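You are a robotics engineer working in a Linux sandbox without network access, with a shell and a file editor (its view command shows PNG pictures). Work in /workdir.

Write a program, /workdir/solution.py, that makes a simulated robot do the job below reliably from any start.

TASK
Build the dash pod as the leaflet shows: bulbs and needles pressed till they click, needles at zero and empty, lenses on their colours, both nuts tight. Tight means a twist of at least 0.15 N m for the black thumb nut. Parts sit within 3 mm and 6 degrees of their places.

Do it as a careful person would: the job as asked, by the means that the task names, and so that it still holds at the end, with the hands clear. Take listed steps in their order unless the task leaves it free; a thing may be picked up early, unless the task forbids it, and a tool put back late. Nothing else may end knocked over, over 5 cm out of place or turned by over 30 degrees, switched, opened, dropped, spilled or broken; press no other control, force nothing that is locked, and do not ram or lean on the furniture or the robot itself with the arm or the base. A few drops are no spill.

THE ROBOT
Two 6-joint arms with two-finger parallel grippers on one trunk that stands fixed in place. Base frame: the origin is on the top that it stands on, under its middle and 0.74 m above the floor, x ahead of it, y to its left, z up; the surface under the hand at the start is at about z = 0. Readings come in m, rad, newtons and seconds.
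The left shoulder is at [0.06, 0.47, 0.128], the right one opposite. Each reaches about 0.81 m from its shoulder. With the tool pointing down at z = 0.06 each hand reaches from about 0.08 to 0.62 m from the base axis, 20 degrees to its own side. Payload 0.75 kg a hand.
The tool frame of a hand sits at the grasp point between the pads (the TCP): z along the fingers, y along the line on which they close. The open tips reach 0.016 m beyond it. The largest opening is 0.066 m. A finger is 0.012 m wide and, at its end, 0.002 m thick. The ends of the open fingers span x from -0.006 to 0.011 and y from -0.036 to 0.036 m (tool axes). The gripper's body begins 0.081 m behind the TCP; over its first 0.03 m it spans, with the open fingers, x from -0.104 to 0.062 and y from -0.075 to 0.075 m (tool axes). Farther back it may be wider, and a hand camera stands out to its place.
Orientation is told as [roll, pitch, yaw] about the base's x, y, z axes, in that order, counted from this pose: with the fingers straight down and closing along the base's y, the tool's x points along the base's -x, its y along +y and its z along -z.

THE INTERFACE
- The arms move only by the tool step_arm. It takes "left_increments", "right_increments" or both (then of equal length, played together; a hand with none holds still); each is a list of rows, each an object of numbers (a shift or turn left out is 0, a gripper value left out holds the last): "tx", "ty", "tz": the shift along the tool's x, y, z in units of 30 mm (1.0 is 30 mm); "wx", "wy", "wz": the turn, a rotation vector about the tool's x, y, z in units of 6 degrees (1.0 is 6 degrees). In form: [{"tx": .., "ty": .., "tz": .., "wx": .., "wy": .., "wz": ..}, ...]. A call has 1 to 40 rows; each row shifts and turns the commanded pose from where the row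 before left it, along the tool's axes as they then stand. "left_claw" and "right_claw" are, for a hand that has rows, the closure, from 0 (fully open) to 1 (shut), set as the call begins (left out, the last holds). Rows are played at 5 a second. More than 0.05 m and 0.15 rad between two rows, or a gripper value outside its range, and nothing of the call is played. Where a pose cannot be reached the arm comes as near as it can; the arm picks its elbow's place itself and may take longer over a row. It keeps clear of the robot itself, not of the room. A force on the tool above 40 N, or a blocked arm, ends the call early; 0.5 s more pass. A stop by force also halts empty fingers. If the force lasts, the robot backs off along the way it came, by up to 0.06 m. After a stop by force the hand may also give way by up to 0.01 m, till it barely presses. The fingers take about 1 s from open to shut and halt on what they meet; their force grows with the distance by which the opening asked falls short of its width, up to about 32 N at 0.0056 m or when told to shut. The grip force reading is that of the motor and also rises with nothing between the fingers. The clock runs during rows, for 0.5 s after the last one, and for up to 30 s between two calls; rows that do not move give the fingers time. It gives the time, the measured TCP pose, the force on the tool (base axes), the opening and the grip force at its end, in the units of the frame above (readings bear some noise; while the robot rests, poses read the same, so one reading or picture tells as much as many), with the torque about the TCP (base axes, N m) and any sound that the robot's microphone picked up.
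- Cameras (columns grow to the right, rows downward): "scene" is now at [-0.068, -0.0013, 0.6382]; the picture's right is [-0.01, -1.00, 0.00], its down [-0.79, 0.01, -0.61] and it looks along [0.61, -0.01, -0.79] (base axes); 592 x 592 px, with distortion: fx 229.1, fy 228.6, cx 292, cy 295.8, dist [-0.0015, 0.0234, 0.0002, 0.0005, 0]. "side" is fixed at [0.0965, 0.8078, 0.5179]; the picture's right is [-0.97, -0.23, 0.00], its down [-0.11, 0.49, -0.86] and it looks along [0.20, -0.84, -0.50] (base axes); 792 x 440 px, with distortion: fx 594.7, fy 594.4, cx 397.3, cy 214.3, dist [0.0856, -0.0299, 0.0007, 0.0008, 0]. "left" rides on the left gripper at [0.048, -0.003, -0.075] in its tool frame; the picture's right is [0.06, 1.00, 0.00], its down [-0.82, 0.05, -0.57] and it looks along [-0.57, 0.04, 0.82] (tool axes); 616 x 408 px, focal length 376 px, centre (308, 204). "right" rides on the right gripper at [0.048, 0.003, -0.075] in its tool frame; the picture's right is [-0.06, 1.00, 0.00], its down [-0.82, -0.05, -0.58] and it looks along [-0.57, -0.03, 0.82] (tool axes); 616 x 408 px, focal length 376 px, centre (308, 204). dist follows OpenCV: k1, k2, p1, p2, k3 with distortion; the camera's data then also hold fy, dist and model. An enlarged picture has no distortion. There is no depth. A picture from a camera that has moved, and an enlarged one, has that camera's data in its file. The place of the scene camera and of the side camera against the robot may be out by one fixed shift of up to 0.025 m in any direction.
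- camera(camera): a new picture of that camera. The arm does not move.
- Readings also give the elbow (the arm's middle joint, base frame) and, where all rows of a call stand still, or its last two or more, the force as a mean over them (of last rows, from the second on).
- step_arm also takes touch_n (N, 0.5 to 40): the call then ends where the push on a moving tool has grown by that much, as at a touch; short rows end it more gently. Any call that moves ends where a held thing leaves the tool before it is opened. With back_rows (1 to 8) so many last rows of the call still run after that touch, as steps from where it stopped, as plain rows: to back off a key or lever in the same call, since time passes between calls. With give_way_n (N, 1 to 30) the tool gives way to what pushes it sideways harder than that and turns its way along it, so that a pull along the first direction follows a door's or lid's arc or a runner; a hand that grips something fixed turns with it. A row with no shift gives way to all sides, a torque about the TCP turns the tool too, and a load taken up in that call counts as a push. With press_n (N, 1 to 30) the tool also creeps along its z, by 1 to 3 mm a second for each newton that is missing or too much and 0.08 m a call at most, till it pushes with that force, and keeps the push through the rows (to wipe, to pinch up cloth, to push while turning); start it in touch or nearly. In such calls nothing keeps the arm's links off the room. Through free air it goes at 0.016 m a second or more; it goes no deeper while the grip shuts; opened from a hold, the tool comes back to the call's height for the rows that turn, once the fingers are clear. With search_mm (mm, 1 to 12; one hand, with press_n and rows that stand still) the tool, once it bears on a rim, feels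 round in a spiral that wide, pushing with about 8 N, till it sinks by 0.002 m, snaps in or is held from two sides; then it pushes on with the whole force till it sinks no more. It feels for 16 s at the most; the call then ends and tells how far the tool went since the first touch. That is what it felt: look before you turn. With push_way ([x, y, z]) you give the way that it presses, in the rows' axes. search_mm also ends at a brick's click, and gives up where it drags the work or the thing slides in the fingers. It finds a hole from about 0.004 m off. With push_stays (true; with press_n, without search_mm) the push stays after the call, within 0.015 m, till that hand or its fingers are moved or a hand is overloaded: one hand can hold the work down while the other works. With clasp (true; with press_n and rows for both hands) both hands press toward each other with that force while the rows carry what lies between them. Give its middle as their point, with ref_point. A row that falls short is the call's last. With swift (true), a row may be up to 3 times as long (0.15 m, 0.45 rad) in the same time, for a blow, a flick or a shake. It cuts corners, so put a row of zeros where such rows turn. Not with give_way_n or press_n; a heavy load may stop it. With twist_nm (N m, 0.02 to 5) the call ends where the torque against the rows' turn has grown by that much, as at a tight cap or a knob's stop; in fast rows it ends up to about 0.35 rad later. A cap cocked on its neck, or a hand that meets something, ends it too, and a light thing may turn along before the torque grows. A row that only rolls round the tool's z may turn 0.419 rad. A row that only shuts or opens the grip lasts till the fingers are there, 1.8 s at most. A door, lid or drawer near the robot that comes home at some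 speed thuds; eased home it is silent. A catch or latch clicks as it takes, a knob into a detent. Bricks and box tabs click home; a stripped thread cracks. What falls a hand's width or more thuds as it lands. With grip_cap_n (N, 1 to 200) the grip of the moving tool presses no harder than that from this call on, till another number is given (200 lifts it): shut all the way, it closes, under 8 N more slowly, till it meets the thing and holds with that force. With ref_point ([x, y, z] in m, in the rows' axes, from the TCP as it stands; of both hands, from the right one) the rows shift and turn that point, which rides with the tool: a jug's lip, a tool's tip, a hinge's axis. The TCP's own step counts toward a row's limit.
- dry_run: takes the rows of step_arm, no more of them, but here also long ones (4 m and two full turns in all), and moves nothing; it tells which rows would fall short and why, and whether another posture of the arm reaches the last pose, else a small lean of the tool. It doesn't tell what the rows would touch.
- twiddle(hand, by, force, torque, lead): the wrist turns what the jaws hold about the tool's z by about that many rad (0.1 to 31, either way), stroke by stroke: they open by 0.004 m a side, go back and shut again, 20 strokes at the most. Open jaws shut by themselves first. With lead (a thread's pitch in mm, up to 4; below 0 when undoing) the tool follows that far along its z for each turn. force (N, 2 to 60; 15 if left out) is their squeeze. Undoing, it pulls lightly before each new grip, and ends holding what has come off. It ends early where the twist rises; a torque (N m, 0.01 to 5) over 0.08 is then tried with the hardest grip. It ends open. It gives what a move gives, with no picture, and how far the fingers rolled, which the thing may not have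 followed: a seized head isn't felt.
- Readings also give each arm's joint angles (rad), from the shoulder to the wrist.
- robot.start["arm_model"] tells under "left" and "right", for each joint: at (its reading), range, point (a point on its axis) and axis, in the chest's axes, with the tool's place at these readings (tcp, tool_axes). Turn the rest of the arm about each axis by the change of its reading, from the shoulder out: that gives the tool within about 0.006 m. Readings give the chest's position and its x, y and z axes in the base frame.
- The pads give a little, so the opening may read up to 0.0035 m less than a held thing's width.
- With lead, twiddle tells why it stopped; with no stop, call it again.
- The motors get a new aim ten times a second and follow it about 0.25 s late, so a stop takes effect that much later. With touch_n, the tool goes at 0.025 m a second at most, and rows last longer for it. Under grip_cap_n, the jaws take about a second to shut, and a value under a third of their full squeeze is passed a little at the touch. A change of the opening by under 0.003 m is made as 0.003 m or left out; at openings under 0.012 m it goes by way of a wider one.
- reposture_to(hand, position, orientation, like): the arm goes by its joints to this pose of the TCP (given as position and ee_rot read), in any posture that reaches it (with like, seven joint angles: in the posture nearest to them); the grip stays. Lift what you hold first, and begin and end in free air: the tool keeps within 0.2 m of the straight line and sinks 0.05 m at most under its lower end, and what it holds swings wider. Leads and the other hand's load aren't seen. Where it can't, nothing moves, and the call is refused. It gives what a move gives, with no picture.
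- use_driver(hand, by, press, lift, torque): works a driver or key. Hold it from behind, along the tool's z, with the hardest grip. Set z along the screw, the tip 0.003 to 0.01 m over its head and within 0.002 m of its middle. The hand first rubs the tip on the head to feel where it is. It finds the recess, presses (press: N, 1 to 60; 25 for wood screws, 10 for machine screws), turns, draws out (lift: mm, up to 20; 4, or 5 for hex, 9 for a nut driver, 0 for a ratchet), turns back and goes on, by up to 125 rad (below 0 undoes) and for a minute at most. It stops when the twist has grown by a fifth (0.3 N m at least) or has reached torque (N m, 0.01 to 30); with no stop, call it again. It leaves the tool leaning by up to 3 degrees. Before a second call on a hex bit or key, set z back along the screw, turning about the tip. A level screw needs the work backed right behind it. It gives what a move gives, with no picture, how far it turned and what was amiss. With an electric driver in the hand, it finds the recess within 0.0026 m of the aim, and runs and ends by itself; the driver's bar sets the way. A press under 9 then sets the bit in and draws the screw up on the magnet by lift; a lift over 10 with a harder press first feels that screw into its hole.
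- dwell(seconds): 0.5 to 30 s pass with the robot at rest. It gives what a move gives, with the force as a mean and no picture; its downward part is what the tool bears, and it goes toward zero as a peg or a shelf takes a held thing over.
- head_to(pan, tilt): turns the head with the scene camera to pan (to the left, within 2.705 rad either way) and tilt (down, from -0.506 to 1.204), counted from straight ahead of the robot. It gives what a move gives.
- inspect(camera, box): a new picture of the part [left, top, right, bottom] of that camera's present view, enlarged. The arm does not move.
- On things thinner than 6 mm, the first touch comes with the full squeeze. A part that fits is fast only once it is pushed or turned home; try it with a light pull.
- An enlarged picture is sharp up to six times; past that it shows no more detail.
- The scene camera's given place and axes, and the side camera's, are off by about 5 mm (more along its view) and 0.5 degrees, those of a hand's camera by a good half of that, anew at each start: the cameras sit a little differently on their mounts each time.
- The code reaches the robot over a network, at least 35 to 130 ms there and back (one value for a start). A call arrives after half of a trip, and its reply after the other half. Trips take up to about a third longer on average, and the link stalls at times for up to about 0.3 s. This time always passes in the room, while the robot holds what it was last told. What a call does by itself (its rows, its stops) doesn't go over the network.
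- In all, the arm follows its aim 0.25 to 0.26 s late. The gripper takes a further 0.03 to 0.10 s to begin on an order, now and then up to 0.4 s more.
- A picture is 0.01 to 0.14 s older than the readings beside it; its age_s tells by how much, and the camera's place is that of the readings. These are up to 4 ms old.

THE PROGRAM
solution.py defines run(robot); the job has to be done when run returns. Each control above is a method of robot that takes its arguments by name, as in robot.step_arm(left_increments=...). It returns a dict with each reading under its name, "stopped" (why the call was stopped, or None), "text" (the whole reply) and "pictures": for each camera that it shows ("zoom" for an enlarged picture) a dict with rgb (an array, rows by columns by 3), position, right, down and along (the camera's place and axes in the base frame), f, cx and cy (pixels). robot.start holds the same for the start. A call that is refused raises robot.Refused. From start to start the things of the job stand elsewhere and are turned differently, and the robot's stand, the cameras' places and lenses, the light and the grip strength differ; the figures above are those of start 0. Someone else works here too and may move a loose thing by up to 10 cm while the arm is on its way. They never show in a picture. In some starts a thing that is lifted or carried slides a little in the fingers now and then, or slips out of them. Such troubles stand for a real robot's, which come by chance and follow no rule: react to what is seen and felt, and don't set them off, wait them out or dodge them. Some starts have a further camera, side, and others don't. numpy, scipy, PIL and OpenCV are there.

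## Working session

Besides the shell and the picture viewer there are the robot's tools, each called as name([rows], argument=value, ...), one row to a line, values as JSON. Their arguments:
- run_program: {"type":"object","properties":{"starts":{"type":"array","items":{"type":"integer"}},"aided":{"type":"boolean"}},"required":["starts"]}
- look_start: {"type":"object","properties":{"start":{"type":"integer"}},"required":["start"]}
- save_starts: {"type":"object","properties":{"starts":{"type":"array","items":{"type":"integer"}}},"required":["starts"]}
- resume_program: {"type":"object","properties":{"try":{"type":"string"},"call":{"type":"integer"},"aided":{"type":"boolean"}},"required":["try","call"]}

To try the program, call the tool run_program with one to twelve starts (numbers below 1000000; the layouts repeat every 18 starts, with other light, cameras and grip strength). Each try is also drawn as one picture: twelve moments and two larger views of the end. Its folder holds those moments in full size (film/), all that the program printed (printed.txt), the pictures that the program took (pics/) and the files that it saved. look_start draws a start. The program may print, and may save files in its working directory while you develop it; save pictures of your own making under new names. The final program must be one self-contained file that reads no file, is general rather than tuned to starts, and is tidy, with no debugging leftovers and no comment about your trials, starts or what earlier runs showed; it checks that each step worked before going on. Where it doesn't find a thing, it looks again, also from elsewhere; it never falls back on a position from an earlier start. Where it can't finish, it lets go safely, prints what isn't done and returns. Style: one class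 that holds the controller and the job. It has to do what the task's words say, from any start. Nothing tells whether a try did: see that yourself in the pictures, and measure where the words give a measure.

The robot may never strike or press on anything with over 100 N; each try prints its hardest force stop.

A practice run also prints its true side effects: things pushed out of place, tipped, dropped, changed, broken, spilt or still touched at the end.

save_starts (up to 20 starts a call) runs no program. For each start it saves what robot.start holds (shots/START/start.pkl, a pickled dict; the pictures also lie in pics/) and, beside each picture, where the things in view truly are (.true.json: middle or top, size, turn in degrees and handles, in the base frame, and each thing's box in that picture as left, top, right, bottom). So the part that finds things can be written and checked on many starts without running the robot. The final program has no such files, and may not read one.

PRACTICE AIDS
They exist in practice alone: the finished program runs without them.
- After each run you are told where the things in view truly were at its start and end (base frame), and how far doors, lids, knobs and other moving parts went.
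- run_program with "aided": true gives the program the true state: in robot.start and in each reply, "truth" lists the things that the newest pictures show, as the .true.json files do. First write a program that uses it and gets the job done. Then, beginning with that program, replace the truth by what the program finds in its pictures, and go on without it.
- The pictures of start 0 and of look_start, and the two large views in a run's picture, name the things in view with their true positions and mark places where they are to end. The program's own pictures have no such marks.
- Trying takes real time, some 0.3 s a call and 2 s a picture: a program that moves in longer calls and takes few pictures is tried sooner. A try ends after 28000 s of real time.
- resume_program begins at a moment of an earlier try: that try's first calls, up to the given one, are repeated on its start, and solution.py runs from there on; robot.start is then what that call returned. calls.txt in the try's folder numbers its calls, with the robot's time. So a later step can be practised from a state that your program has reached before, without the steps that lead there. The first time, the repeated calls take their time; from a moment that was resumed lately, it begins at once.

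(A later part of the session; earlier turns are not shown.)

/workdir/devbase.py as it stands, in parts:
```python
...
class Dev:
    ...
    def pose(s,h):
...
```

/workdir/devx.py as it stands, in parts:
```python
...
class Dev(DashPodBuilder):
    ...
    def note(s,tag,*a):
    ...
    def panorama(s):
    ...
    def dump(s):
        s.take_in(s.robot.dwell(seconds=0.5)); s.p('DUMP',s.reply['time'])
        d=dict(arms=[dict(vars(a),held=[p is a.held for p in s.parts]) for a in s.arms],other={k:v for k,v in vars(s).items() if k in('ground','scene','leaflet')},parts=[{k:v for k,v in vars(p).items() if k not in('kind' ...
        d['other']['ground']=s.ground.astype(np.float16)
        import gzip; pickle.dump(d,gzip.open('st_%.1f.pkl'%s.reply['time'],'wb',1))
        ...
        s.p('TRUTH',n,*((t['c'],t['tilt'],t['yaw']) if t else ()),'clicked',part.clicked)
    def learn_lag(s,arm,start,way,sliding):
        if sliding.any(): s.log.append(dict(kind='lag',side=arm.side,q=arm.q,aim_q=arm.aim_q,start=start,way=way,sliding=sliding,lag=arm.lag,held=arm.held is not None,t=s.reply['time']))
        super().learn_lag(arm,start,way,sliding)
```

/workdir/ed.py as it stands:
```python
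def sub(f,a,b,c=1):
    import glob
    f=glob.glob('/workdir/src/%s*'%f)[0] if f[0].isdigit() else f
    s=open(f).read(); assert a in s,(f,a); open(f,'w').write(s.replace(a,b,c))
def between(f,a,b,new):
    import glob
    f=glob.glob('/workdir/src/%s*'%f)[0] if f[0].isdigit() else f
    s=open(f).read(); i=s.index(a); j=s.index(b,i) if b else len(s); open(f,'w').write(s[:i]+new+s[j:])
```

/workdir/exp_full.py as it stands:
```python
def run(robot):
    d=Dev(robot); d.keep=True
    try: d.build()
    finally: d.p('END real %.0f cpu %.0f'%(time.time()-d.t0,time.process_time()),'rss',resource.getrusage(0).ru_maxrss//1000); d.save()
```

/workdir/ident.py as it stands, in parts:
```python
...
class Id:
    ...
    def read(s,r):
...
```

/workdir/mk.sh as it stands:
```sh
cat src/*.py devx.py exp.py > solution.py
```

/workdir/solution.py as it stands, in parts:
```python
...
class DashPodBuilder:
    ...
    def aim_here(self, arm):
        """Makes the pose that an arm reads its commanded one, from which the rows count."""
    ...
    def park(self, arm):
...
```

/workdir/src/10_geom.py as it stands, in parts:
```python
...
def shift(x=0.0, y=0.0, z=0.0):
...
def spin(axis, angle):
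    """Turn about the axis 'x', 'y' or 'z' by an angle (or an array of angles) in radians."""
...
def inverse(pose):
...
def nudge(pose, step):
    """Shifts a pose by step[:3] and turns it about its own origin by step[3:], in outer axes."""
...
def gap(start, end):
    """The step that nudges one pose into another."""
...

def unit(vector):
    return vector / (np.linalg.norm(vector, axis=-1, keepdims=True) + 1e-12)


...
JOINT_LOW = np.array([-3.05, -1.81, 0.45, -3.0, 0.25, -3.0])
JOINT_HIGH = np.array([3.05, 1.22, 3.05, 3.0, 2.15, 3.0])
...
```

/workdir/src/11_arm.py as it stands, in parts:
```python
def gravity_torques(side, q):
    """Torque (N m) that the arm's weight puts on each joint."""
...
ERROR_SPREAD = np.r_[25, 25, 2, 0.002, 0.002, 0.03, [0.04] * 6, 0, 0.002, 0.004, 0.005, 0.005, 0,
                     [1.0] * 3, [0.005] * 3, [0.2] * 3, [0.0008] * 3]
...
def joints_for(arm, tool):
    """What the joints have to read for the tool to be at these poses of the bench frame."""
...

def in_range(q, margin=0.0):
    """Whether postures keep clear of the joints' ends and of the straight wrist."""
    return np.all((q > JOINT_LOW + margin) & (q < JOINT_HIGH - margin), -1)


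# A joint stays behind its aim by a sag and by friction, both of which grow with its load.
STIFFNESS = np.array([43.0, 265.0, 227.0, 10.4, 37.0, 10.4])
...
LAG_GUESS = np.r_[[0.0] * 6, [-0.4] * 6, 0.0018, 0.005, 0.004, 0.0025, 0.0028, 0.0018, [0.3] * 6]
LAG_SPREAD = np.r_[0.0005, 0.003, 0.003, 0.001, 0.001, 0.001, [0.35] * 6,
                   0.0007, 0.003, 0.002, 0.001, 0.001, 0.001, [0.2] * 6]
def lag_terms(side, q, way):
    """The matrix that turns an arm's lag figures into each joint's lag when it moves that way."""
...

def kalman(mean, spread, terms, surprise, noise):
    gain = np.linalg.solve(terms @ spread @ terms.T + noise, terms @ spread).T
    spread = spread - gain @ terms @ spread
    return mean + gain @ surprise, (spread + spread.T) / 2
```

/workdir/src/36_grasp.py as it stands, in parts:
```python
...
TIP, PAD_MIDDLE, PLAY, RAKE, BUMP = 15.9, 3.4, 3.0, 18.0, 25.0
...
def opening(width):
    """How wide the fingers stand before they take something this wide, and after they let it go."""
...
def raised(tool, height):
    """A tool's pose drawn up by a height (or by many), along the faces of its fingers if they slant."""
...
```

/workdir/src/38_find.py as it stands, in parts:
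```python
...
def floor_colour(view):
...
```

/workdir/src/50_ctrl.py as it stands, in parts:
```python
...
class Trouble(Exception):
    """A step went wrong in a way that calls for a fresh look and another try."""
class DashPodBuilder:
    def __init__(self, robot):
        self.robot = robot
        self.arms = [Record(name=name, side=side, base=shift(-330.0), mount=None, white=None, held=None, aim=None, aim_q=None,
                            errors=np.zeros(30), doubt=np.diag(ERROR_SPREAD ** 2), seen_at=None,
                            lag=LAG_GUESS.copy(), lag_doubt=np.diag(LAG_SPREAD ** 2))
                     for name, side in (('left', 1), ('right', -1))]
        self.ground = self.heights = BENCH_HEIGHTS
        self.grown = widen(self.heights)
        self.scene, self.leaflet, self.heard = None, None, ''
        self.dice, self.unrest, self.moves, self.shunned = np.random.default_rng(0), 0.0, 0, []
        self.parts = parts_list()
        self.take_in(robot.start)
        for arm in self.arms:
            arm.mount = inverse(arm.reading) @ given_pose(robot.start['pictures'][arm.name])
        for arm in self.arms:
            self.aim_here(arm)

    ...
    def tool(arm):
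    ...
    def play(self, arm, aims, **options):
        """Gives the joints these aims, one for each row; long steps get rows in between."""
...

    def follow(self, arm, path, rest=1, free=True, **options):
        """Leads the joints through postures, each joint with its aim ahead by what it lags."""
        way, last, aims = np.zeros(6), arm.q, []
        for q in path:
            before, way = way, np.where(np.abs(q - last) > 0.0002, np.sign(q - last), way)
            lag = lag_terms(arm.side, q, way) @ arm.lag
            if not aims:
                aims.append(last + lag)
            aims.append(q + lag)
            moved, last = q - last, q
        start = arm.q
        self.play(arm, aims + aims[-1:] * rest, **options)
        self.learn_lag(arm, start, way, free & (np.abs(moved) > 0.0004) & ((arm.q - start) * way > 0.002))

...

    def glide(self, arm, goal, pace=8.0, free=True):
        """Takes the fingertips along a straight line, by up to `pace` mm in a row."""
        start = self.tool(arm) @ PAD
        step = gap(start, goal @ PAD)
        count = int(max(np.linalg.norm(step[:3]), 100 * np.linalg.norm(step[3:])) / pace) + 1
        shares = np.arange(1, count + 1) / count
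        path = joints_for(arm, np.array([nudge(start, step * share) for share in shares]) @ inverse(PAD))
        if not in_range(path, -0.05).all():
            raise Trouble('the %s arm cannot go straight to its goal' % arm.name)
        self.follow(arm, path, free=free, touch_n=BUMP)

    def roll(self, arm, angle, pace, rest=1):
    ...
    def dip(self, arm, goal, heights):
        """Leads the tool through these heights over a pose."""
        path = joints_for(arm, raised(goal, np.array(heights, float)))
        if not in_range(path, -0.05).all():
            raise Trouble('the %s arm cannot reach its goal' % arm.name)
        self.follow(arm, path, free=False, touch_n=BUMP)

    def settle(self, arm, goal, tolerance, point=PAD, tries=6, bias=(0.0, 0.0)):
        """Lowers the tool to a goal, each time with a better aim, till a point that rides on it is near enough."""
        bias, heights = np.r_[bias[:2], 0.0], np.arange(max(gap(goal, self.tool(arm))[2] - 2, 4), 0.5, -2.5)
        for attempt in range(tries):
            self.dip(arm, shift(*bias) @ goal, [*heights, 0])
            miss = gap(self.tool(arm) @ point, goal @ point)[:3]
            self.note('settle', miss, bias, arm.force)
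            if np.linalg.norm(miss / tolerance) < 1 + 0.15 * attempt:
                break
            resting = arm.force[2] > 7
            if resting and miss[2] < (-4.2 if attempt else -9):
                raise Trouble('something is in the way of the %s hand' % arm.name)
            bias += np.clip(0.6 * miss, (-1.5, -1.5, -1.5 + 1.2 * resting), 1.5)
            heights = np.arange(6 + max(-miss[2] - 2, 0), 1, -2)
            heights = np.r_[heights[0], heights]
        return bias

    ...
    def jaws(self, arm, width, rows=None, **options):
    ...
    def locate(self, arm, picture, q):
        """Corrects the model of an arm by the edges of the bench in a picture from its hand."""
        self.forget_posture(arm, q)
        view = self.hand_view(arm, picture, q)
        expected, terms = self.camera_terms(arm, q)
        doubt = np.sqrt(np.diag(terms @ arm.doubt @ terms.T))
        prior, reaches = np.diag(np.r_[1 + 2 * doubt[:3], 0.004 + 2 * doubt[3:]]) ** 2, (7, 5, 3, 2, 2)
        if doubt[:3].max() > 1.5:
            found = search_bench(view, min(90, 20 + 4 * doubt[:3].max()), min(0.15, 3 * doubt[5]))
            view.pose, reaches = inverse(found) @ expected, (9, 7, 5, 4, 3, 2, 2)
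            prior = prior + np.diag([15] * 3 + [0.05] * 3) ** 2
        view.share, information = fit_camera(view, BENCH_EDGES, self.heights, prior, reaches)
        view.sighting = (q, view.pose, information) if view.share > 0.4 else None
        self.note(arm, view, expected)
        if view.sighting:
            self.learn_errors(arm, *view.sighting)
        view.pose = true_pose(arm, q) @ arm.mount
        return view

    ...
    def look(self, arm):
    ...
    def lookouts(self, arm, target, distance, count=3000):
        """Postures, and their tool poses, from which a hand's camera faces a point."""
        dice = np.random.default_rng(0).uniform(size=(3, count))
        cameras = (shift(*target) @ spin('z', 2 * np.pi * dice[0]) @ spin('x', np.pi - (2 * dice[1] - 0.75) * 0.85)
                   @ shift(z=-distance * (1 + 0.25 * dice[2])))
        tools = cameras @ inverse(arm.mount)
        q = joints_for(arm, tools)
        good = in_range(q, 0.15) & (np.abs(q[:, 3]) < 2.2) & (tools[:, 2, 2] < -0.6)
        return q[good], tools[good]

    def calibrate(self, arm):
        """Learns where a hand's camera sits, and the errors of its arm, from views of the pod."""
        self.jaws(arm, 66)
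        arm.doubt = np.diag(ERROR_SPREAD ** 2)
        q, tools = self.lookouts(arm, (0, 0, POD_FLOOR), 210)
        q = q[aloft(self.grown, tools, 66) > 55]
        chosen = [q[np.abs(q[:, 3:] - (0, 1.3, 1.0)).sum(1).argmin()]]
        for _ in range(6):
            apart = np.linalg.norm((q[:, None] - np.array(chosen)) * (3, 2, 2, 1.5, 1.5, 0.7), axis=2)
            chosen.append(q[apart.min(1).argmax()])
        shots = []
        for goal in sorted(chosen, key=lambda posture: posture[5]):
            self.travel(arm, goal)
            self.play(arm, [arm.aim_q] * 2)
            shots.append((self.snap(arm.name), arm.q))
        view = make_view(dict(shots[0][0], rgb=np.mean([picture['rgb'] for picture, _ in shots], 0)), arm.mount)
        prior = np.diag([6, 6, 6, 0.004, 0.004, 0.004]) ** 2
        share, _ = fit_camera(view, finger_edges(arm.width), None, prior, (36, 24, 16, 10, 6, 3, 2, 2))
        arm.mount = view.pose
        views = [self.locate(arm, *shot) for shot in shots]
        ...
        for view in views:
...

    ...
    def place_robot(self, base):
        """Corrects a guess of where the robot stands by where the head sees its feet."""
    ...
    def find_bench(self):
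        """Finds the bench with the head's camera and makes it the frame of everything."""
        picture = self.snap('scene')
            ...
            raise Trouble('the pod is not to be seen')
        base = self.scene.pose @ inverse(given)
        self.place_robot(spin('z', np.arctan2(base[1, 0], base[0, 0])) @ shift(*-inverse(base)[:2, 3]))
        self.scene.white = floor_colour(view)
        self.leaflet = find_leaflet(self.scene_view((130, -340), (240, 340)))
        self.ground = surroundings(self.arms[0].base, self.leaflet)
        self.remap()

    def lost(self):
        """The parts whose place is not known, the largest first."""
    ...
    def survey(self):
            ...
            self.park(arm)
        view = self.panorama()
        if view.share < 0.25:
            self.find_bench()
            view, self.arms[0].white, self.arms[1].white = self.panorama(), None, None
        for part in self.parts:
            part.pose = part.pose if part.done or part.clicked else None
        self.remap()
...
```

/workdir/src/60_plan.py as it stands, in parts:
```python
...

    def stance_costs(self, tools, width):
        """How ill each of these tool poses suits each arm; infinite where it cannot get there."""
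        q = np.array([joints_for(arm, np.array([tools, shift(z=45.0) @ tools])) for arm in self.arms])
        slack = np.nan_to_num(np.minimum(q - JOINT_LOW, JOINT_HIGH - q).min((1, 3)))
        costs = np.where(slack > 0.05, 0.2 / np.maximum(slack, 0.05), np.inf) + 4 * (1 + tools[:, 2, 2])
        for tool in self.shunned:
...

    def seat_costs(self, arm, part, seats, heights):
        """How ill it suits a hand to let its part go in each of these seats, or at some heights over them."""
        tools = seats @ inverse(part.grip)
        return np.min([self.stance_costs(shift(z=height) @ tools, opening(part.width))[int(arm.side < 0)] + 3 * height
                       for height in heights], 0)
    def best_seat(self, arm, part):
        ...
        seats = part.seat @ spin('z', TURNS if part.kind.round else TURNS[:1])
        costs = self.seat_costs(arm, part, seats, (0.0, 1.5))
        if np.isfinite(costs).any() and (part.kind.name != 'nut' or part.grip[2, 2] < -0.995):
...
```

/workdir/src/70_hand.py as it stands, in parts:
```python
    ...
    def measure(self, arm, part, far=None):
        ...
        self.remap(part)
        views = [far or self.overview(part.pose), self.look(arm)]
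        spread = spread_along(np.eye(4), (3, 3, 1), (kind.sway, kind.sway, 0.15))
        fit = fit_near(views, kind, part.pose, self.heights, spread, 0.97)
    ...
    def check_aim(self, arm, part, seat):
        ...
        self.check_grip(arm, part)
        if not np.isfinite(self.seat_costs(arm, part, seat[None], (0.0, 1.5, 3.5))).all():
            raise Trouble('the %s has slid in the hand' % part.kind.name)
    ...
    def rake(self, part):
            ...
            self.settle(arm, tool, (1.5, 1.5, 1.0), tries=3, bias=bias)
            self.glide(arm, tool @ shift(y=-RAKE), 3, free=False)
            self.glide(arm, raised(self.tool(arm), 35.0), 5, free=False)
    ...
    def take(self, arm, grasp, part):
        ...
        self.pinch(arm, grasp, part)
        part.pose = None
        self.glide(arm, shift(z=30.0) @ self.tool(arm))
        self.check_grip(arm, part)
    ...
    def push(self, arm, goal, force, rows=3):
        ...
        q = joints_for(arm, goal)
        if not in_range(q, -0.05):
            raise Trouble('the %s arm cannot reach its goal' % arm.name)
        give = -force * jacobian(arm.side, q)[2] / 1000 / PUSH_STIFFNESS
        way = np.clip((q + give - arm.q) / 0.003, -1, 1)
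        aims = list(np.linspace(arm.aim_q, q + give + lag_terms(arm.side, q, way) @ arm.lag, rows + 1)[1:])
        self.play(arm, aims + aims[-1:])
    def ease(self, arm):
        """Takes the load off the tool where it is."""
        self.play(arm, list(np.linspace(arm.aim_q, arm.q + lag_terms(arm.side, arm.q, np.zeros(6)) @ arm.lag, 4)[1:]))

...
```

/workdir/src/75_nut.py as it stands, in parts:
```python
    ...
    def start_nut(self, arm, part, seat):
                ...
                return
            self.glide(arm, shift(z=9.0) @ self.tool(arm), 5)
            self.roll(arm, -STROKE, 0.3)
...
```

```bash
cd /workdir && grep -n -B7 -A3 "passed its limit" runs/0[23]*_start*/log.txt | sed 's/  */ /g' | cut -c1-200 | grep -v "look " | tail -60; grep -n "THREAD\|BUMP\|PITCH\|STROKE" src/[1-3]*.py
```

```text
runs/029_start64/log.txt-119-296 refit #47 bulb share 0.65 [212, 138] moved [ 0.2 -0. -0. -1. -0.3 -0.8] at [-149.4 320.5 6.1] err [-0.4 -0.4 0.1] tilt 90/90 yaw 34/24.0
runs/029_start64/log.txt-121-300 refit #48 bulb share 0.62 [134, 127] moved [-0.1 0.1 -0.2 -0.3 -0.5 0.1] at [-149.4 320.6 6. ] err [-0.5 -0.3 -0.2] tilt 91/90 yaw 137/24.0
runs/029_start64/log.txt-122-302 settle [-0.42 -0.23 -5.78] [0. 0. 0.] [ 0.3 -0.4 5. ]
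runs/029_start64/log.txt-123-304 settle [ 0.23 -0.31 -5.88] [-0.25 -0.14 -1.5 ] [0.4 0.1 4.3]
runs/029_start64/log.txt-124-306 settle [ 0.12 -0.37 -6.41] [-0.11 -0.32 -3. ] [-0.2 1.2 4.5]
runs/029_start64/log.txt-125-308 settle [ 0.17 0.2 -5.97] [-0.04 -0.55 -4.5 ] [0.3 0.3 5.1]
runs/029_start64/log.txt:126:310 REPLY {'stopped': 'stopped in row 5 (left hand): the force on the tool passed its limit at 51 N (the readings are from after the stop); the commanded pose is now the m
runs/029_start64/log.txt:127:310 TROUBLE the left arm was stopped: stopped in row 5 (left hand): the force on the tool passed its limit at 51 N (the readings are from after the stop); the commanded po
runs/029_start64/log.txt-128-312 REPLY {'stops so far': '1, the hardest at 51 N'}
runs/029_start64/log.txt-129-315 REPLY {'stops so far': '1, the hardest at 51 N'}
runs/029_start64/log.txt-130-319 REPLY {'stops so far': '1, the hardest at 51 N'}
--
runs/029_start64/log.txt-156-338 settle [-1.14 0.15 -4.59] [0. 0. 0.] [-0.1 -0.2 4.4]
runs/029_start64/log.txt-157-340 REPLY {'stops so far': '1, the hardest at 51 N'}
runs/029_start64/log.txt-158-340 settle [-0.36 -0.11 -5.4 ] [-0.68 0.09 -1.5 ] [0.5 1.3 3.8]
runs/029_start64/log.txt-159-342 REPLY {'stops so far': '1, the hardest at 51 N'}
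runs/029_start64/log.txt-160-342 settle [ 0.31 -0.3 -4.49] [-0.9 0.02 -3. ] [-0.4 0.4 3.6]
runs/029_start64/log.txt-161-344 REPLY {'stops so far': '1, the hardest at 51 N'}
runs/029_start64/log.txt-162-344 settle [ 0.83 0.13 -4.78] [-0.72 -0.15 -4.5 ] [0.5 0.3 4. ]
runs/029_start64/log.txt:163:346 REPLY {'stopped': 'stopped in row 3 (left hand): the force on the tool passed its limit at 43 N (the readings are from after the stop); the commanded pose is now the m
runs/029_start64/log.txt:164:346 TROUBLE the left arm was stopped: stopped in row 3 (left hand): the force on the tool passed its limit at 43 N (the readings are from after the stop); the commanded po
runs/029_start64/log.txt-165-347 REPLY {'stops so far': '2, the hardest at 51 N'}
runs/029_start64/log.txt-166-350 REPLY {'stops so far': '2, the hardest at 51 N'}
runs/029_start64/log.txt-167-355 REPLY {'stops so far': '2, the hardest at 51 N'}
--
runs/029_start66/log.txt-115-324 grip #34 bulb share 0.73 [0, 64] moved [-2. -0. -0.9 0.1 25.2 -0.9] at [-35.3 -16.4 55.3] err [-2. -0.5 -0.7] tilt 25/1 yaw 179/-165.0
runs/029_start66/log.txt-117-327 grip #35 bulb share 0.44 [27, 60] moved [-1.2 -0.1 0.7 0.2 2.5 -0.1] at [-30.9 -19.5 52.2] err [-3.5 0.4 -0.6] tilt 2/25 yaw 179/-164.0 BAD
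runs/029_start66/log.txt-118-329 settle [ 5.72 7.75 -21.41] [0. 0. 0.] [-4.8 18.8 29.4]
runs/029_start66/log.txt-119-331 settle [ 5.88 8.79 -21.59] [ 1.5 1.5 -1.5] [-4.8 15.3 31. ]
runs/029_start66/log.txt-120-333 settle [ 5.96 9.27 -22.39] [ 3. 3. -3.] [-6.9 8.4 33.1]
runs/029_start66/log.txt:121:335 REPLY {'stopped': 'stopped in row 7 (left hand): the force on the tool passed its limit at 40 N (the readings are from after the stop); the commanded pose is now the m
runs/029_start66/log.txt:122:335 TROUBLE the left arm was stopped: stopped in row 7 (left hand): the force on the tool passed its limit at 40 N (the readings are from after the stop); the commanded po
runs/029_start66/log.txt-123-338 REPLY {'stops so far': '1, the hardest at 40 N'}
runs/029_start66/log.txt-124-338 ===== bulb
runs/029_start66/log.txt-125-338 station [-90.6 82.05 18.86] [-1. -0.01 -0. ] True
--
runs/031_start57/log.txt-211-509 DONE bulb [ 0.03 -0.07 0.15 -0.15 0.24 -0.03] real 539 cpu 46
runs/031_start57/log.txt-212-509 ===== bulb
runs/031_start57/log.txt-213-509 grasp bulb left lean 0 cost 110.4 ENDS
runs/031_start57/log.txt-215-519 refit #69 bulb s0.79 l0.81 c0.84 [215, 162] moved [ 0.2 0.2 -0.2 -0.1 -0. -0.6] at [-143.1 213.4 5.8] err [ 0.6 0.4 -0.1] tilt 89/90 yaw -64/-155.0
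runs/031_start57/log.txt-217-522 refit #70 bulb s0.83 l0.83 c0.86 [0, 170] moved [ 0.3 0. 0. -0.4 -0.3 0. ] at [-142.8 213.4 5.9] err [ 0.9 0.4 -0.1] tilt 90/90 yaw -88/-155.0
runs/031_start57/log.txt:218:524 REPLY {'stopped': 'stopped in row 5 (left hand): the force on the tool passed its limit at 56 N (the readings are from after the stop); the commanded pose is now the m
runs/031_start57/log.txt:219:524 TROUBLE the left arm was stopped: stopped in row 5 (left hand): the force on the tool passed its limit at 56 N (the readings are from after the stop); the commanded po
runs/031_start57/log.txt-220-529 TROUBLE the left arm has no free way
runs/031_start57/log.txt-221-533 TROUBLE the left arm has no free way
runs/031_start57/log.txt-222-536 TROUBLE the left arm has no free way
--
runs/032_start85/log.txt-661-1725 grip #170 nut s0.54 l0.54 c0.83 [4, 88] moved [-0. -0.1 -0.1 -0.4 0.1 0. ] at [ 40.3 -164.4 41.5] err [ 1.4 -1.3 -0.5] tilt 1/1 yaw -106/-151.0
runs/032_start85/log.txt-663-1731 grip #171 nut s0.47 l0.53 c0.84 [45, 87] moved [0.3 0.1 0.2 0. 0. 0. ] at [ 26.3 -96.5 97.3] err [-0.6 -0.5 0.3] tilt 0/1 yaw 24/-21.0
runs/032_start85/log.txt-665-1733 grip #172 nut s0.55 l0.56 c0.87 [39, 87] moved [ 0.1 0.1 0.2 0. -0. 0. ] at [ 27.5 -95.9 83.5] err [0.5 0.1 0.5] tilt 0/1 yaw 24/-21.0
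runs/032_start85/log.txt-666-1736 settle [-1.06 0.47 -1.03] [0. 0. 0.] [1.7 0.5 5.9]
runs/032_start85/log.txt:667:1739 REPLY {'stopped': 'stopped in row 7 (right hand): the force on the tool passed its limit at 40 N (the readings are from after the stop); the commanded pose is now the
runs/032_start85/log.txt:668:1739 TROUBLE the right arm was stopped: stopped in row 7 (right hand): the force on the tool passed its limit at 40 N (the readings are from after the stop); the commanded
runs/032_start85/log.txt-669-1742 ===== nut
runs/032_start85/log.txt-671-1744 grip #173 nut s0.57 l0.58 c0.83 [41, 87] moved [ 0.1 0.1 0. 0.1 -0.2 -0. ] at [ 25.7 -94.7 97.9] err [-0.3 -0.7 -0.1] tilt 0/1 yaw 24/-21.0
src/20_bench.py:10:EAR_TOP, THREAD, PITCH, TIGHT, STROKE = 65.3, 7.5, 1.25, 0.15, 5.6
src/36_grasp.py:3:TIP, PAD_MIDDLE, PLAY, RAKE, BUMP = 15.9, 3.4, 3.0, 18.0, 25.0
```

```bash
cd /workdir && cat > t.py <<'E'
from ed import *
import re,glob
between('11','# A joint stays behind its aim','def kalman','''# A joint stays behind its aim by a sag and by friction (rad), both of which grow with its load (per N m).
SAG, LOAD_SAG = np.array([[0, 1.4, -1.4, 0, 0.85, 0], [0, 2.57, 2.56, 11.5, 2.7, 0]]) / 1000
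FRICTION, LOAD_FRICTION = np.array([[1.85, 3.1, 3.95, 1.7, 2.7, 3.0], [0, 1.51, 0.93, 3.0, 1.9, 0]]) / 1000
STIFFNESS = np.array([55.0, 250.0, 220.0, 55.0, 70.0, 30.0])


def aim_for(side, q, way):
    """The aim that brings the joints to a posture when each of them moves that way (1, 0 or -1)."""
    load = gravity_torques(side, q)
    return q - SAG - LOAD_SAG * load + way * (FRICTION + LOAD_FRICTION * np.abs(load))


''')
sub('50''',''', seen_at=None,
                            lag=LAG_GUESS.copy(), lag_doubt=np.diag(LAG_SPREAD ** 2))''',', seen_at=None)')
between('50','    def follow(','    def glide(','''    def follow(self, arm, path, rest=1, **options):
        """Leads the joints through postures, each joint with its aim ahead by what it lags."""
        if not in_range(path, -0.05).all() and in_range(arm.q, -0.05):
            raise Trouble('the %s arm cannot reach its goal' % arm.name)
        way, last, aims = np.zeros(6), arm.q, []
        for q in path:
            way = np.where(np.abs(q - last) > 0.0002, np.sign(q - last), way)
            aims += [aim_for(arm.side, posture, way) for posture in ([q] if aims else [last, q])]
            last = q
        self.play(arm, aims + aims[-1:] * rest, **options)

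''')
sub('50','def glide(self, arm, goal, pace=8.0, free=True):','def glide(self, arm, goal, pace=8.0):')
sub('50','''        if not in_range(path, -0.05).all():
            raise Trouble('the %s arm cannot go straight to its goal' % arm.name)
        self.follow(arm, path, free=free, touch_n=BUMP)
''','''        self.follow(arm, path, touch_n=BUMP)

    def lift(self, arm, height):
        """Draws the tool up by a height, or as far as the arm gets."""
        path = joints_for(arm, raised(self.tool(arm), np.linspace(0, height, int(height / 7) + 2)[1:]))
        path = path[:np.cumprod(in_range(path, -0.03)).sum()]
        if len(path):
            self.follow(arm, path, touch_n=BUMP)
''')
sub('50','''        path = joints_for(arm, raised(goal, np.array(heights, float)))
        if not in_range(path, -0.05).all():
            raise Trouble('the %s arm cannot reach its goal' % arm.name)
        self.follow(arm, path, free=False, touch_n=BUMP)
''','''        self.follow(arm, joints_for(arm, raised(goal, np.array(heights, float))), touch_n=BUMP)
''')
sub('50','''        if not in_range(path, -0.05).all() and in_range(arm.q, -0.05):
''','''        if not in_range(path, min(slack(arm.q), 0) - 0.05).all():
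''')
sub('50','''            if not in_range(path, -0.05).all():
                continue''','''            if not in_range(path, min(slack(start), 0) - 0.04).all():
                continue''')
between('11','def in_range','# A joint stays','''def slack(q):
    """How far postures keep clear of the joints' ends and of the straight wrist; NaN if out of reach."""
    return np.minimum(q - JOINT_LOW, JOINT_HIGH - q).min(-1)


''')
for f in glob.glob('src/*.py'):
    s=open(f).read(); s=s.replace(', free=False','')
    open(f,'w').write(s)
sub('50','not in_range(path, min(slack(arm.q), 0) - 0.05).all()','not np.all(slack(path) > min(slack(arm.q), 0) - 0.05)')
sub('50','not in_range(path, min(slack(start), 0) - 0.04).all()','not np.all(slack(path) > min(slack(start), 0) - 0.05)')
sub('50','in_range(path, -0.03)','slack(path) > -0.03')
sub('50','in_range(q, 0.15) &','(slack(q) > 0.15) &')
sub('50','''            if resting and miss[2] < (-4.2 if attempt else -9):''','''            if np.linalg.norm(miss[:2]) > 9 or (resting and miss[2] < (-4.2 if attempt else -9)):''')
sub('50','np.clip(0.6 * miss, (-1.5','np.clip(0.6 * miss * (np.abs(miss / tolerance) > 0.5), (-1.5')
sub('70','''        if not in_range(q, -0.05):''','''        if not slack(q) > -0.05:''')
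sub('70','PUSH_STIFFNESS','STIFFNESS')
sub('70','q + give + lag_terms(arm.side, q, way) @ arm.lag','aim_for(arm.side, q, way) + give')
sub('70','arm.q + lag_terms(arm.side, arm.q, np.zeros(6)) @ arm.lag','aim_for(arm.side, arm.q, 0)')
s=open('src/70_hand.py').read()
s=re.sub(r'self\.glide\(arm, raised\(self\.tool\(arm\), (\d+)\.0\)(, \d)?\)',r'self.lift(arm, \1)',s)
s=re.sub(r'self\.glide\(arm, shift\(z=(\d+)\.0\) @ self\.tool\(arm\)(, \d)?\)',r'self.lift(arm, \1)',s)
s=s.replace('''        part.pose = None
        self.lift(arm, 30)''','''        part.pose = None
        self.glide(arm, shift(z=30.0) @ self.tool(arm))''')
open('src/70_hand.py','w').write(s)
sub('75','self.glide(arm, shift(z=30.0) @ self.tool(arm))','self.lift(arm, 30)')
sub('75','self.glide(arm, shift(z=9.0) @ self.tool(arm), 5)','self.lift(arm, 9)')
sub('75','''        self.look(arm)
        self.settle(arm, tool, (1.0''','''        if not self.look(arm).sighting:
            raise Trouble('the pod is not where it was')
        self.settle(arm, tool, (1.0''')
sub('80','self.glide(arm, raised(self.tool(arm), np.clip(130 - self.tool(arm)[2, 3], 5, 60)), 6)','self.lift(arm, np.clip(130 - self.tool(arm)[2, 3], 5, 60))')
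# planning slack
sub('60','def stance_costs(self, tools, width):','def stance_costs(self, tools, width, least=0.05):')
sub('60','''        slack = np.nan_to_num(np.minimum(q - JOINT_LOW, JOINT_HIGH - q).min((1, 3)))
        costs = np.where(slack > 0.05, 0.2 / np.maximum(slack, 0.05), np.inf)''','''        spare = slack(q).min(1)
        costs = np.where(spare > least, 0.2 / np.maximum(spare, 0.05), np.inf)''')
sub('60','def seat_costs(self, arm, part, seats, heights):','def seat_costs(self, arm, part, seats, heights, least):')
sub('60','opening(part.width))[int(arm.side < 0)] + 3','opening(part.width), least)[int(arm.side < 0)] + 3')
sub('60','seats, (0.0, 1.5))','seats, (0.0, 1.5), 0.04)')
sub('70','(0.0, 1.5, 3.5))','(0.0, 1.5, 3.5), -0.03)')
# the board may be pushed
sub('50','''        base = self.scene.pose @ inverse(given)
        self.place_robot(spin('z', np.arctan2(base[1, 0], base[0, 0])) @ shift(*-inverse(base)[:2, 3]))
        self.scene.white = floor_colour(view)
''','''        self.scene.white = floor_colour(view)
        return self.scene.pose @ inverse(given)

    def map_ground(self):
''')
sub('50','''"""Finds the bench with the head's camera and makes it the frame of everything."""''','''"""Finds the bench with the head's camera; gives the pose of the robot's base as that camera has it."""''')
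sub('80','''            self.find_bench()
''','''            self.place_robot(inverse(flat(inverse(self.find_bench()))))
            self.map_ground()
''')
sub('10','''def unit(''','''def flat(pose):
    """A pose without its height and tilt."""
    return shift(*pose[:2, 3]) @ spin('z', np.arctan2(pose[1, 0], pose[0, 0]))


def unit(''')
sub('50','''        view = self.panorama()
        if view.share < 0.25:
            self.find_bench()
            view, self.arms[0].white, self.arms[1].white = self.panorama(), None, None
''','''        view = self.panorama()
        if view.share < 0.25:
            self.find_bench()
            view = self.panorama()
        self.follow_board()
''')
sub('50','''    def lost(self):''','''    def follow_board(self):
        """Moves the robot in the bench frame if the head has seen that the board has slid on the table."""
        slide = np.eye(4) if self.head is None else flat(self.scene.pose @ inverse(self.head))
        self.head = self.scene.pose
        self.note('slide', gap(np.eye(4), slide) * (1, 1, 1, 1000, 1000, 1000))
        if np.linalg.norm(gap(np.eye(4), slide) * (1, 1, 0, 0, 0, 200)) > 2:
            for arm in self.arms:
                arm.base, arm.errors[:6] = slide @ nudge(np.eye(4), arm.errors[:6]) @ arm.base, 0.0
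                arm.doubt[[0, 1, 5], [0, 1, 5]] += np.square([1.0, 1.0, 0.003])
            self.map_ground()

    def lost(self):''')
sub('50',"self.scene, self.leaflet, self.heard = None, None, ''","self.scene, self.head, self.leaflet, self.heard = None, None, None, ''")
sub('50','if doubt[:3].max() > 1.5:','if arm.white is None and doubt[:3].max() > 1.5:')
sub('50','''        self.jaws(arm, 66)
        arm.doubt = np.diag(ERROR_SPREAD ** 2)
''','''        self.jaws(arm, 66)
        arm.errors, arm.doubt = np.zeros(30), np.diag(ERROR_SPREAD ** 2)
''')
s=open('devx.py').read(); s=s[:s.index('    def learn_lag')].replace(",'lag')",")"); open('devx.py','w').write(s)
E
python t.py; grep -n "in_range\|lag\b\|lag_\|free" src/*.py | cut -c1-150; grep -n "lift(" src/*.py | cut -c1-120; cat src/35_room.py
```

```text
src/35_room.py:63:    """How far a hand stays outside the space that the robot keeps free round its shoulder and its foot."""
src/50_ctrl.py:154:        """Takes an arm through free air to a posture; the other arm gets out of its way first."""
src/50_ctrl.py:163:            raise Trouble('the %s arm has no free way' % arm.name)
src/50_ctrl.py:415:            free = aloft(self.grown, tools, arm.width) > 60
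src/50_ctrl.py:416:            if part.pose is None and free.any():
src/50_ctrl.py:417:                self.travel(arm, q[free][(tools[free] @ arm.mount)[:, 2, 2].argmin()])
src/60_plan.py:86:        """Tool poses of a given lean in which the held part rests on a free piece of the board."""
src/60_plan.py:94:        free = (height_at(self.grown[12], under).max(1) == BOARD_TOP) & (height_at(self.heights, under).min(1) == BOARD_TOP)
src/60_plan.py:95:        return tools[free & ((np.abs(x + 80) < 20) | (np.abs(y) > 130))]
src/75_nut.py:5:        """Which of these tool poses leaves the wrist free for a whole stroke."""
src/75_nut.py:58:            self.note('twist', '%.2f %.2f lag %.0f' % (arm.torque[2], grown, 1000 * (arm.aim_q - arm.q)[5]), self.tool(arm)[:3, 3])
src/50_ctrl.py:96:    def lift(self, arm, height):
src/70_hand.py:83:            self.lift(arm, 35)
src/70_hand.py:104:                self.lift(arm, 25)
src/70_hand.py:166:            return self.lift(arm, 30)
src/70_hand.py:173:            return self.lift(arm, 30)
src/70_hand.py:174:        self.lift(arm, 3)
src/70_hand.py:177:            return self.lift(arm, 30)
src/70_hand.py:235:        self.lift(arm, 30)
src/75_nut.py:29:            self.lift(arm, 9)
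src/75_nut.py:80:                self.lift(arm, 30)
src/80_job.py:28:        self.lift(arm, np.clip(130 - self.tool(arm)[2, 3], 5, 60))
# ---------------------------------------------------------------- room for the hand

MARGINS = (1, 2, 3, 5, 8, 12)


def box_skin(low, high, spacing):
    """Points over the surface of a box."""
    axes = [np.linspace(a, b, int(np.ceil((b - a) / spacing)) + 1) for a, b in zip(low, high)]
    grid = np.stack(np.meshgrid(*axes), -1).reshape(-1, 3)
    return grid[np.any((grid == low) | (grid == high), 1)]


def finger_skin(levels, spacing):
    """Points round a finger at these distances along it."""
    corners, rings = FINGER.reshape(-1, 4, 3)[::-1], []
    for z in levels:
        x1, y0, x0, y1 = [np.interp(z, corners[:, 0, 2], corners[:, i, j]) for i, j in ((0, 0), (0, 1), (3, 0), (3, 1))]
        skin = box_skin((x0, y0, z), (x1, y1, z), spacing)
        rings.append(skin[np.any((skin[:, :2] == (x0, y0)) | (skin[:, :2] == (x1, y1)), 1)])
    return np.vstack(rings)


FINGER_END = finger_skin([15.9, 13, 10, 6, 2, -3, -8, -14, -20, -27], 5.0)
FINGER_ROOT = finger_skin([-36, -46, -62, -80], 18.0)
HAND_BODY = [box_skin((-34, -75, -112), (34, 75, -81), 20), box_skin((34, -14, -95), (62, 14, -70), 28),
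             box_skin((-104, -26, -140), (-34, 26, -92), 20), box_skin((-34, -30, -235), (34, 30, -112), 34)]


def widen(heights):
    """The height map with everything on it grown sideways by each of the margins."""
    kernels = [np.ones((3, 3), np.uint8), cv2.getStructuringElement(cv2.MORPH_CROSS, (3, 3))]
    grown = {}
    for margin in range(1, MARGINS[-1] + 1):
        heights = cv2.dilate(heights, kernels[margin % 2])
        if margin in MARGINS:
            grown[margin] = heights
    return grown


def headroom(heights, tools, points):
    """How high the lowest of these points of a tool stays over a height map."""
    points = carry(tools.astype(np.float32), points.astype(np.float32))
    return (points[..., 2] - height_at(heights, points)).min(-1)


def bulk(width):
    return np.vstack(HAND_BODY + on_fingers(FINGER_ROOT, width))


def room(grown, tools, width):
    """The margin (mm) that a hand keeps from all things at each of these poses; 0 where it has none."""
    margins = np.zeros(len(tools))
    fingers = np.vstack(on_fingers(FINGER_END, width))
    alive = np.flatnonzero(headroom(grown[1], tools, fingers) > 0.5)
    alive = alive[headroom(grown[8], tools[alive], bulk(width)) > 4]
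    for margin in MARGINS[:-1]:
        alive = alive[headroom(grown[margin], tools[alive], fingers) > 0.5]
        margins[alive] = margin
    return margins


def berth(side, q, width):
    """How far a hand stays outside the space that the robot keeps free round its shoulder and its foot."""
    tools, gaps = forward(side, q).astype(np.float32), []
    for points, radius, top in ((bulk(width), 88, 250), (np.vstack(on_fingers(FINGER_END[::3], width)), 110, 60)):
        x, y, z = np.moveaxis(carry(tools, np.float32(points)), -1, 0)
        gaps.append(np.maximum(np.hypot(x - 60, y - 470 * side) - radius, z - top).min(-1))
    return np.minimum(*gaps)


def aloft(grown, tools, width, load=np.zeros((0, 3))):
    """How high a hand and its load stay over everything near them."""
    points = np.vstack([bulk(width), *on_fingers(FINGER_END[::3], width), load])
    return headroom(grown[12], tools, points)
```

```bash
cd /workdir && cat > t.py <<'E'
from ed import *
sub('50','''        for arm in self.arms:
            self.aim_here(arm)
''','')
sub('80','''            for arm in self.arms:
                self.park(arm)
            self.place''','''            for arm in self.arms:
                self.aim_here(arm)
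                self.park(arm)
            self.place''')
sub('devx.py',"('ground','scene','leaflet')","('ground','scene','leaflet','head')")
E
python t.py; cp exp_full.py exp.py; sh mk.sh; python -m pyflakes solution.py 2>/dev/null | head; python -c "import solution"; cat ev.sh; rm -rf runs/0[012]*/log.pkl runs/03[0-4]*/log.pkl; du -sh runs
```

```text
for d in runs/$1_start*; do echo "== $d: $(grep -c DONE $d/log.txt) done, $(tail -1 $d/log.txt) | $(tail -1 $d/printed.txt)"; grep "TROUBLE" $d/log.txt | cut -c1-150 | head -${2:-8}; done
701M	runs
```

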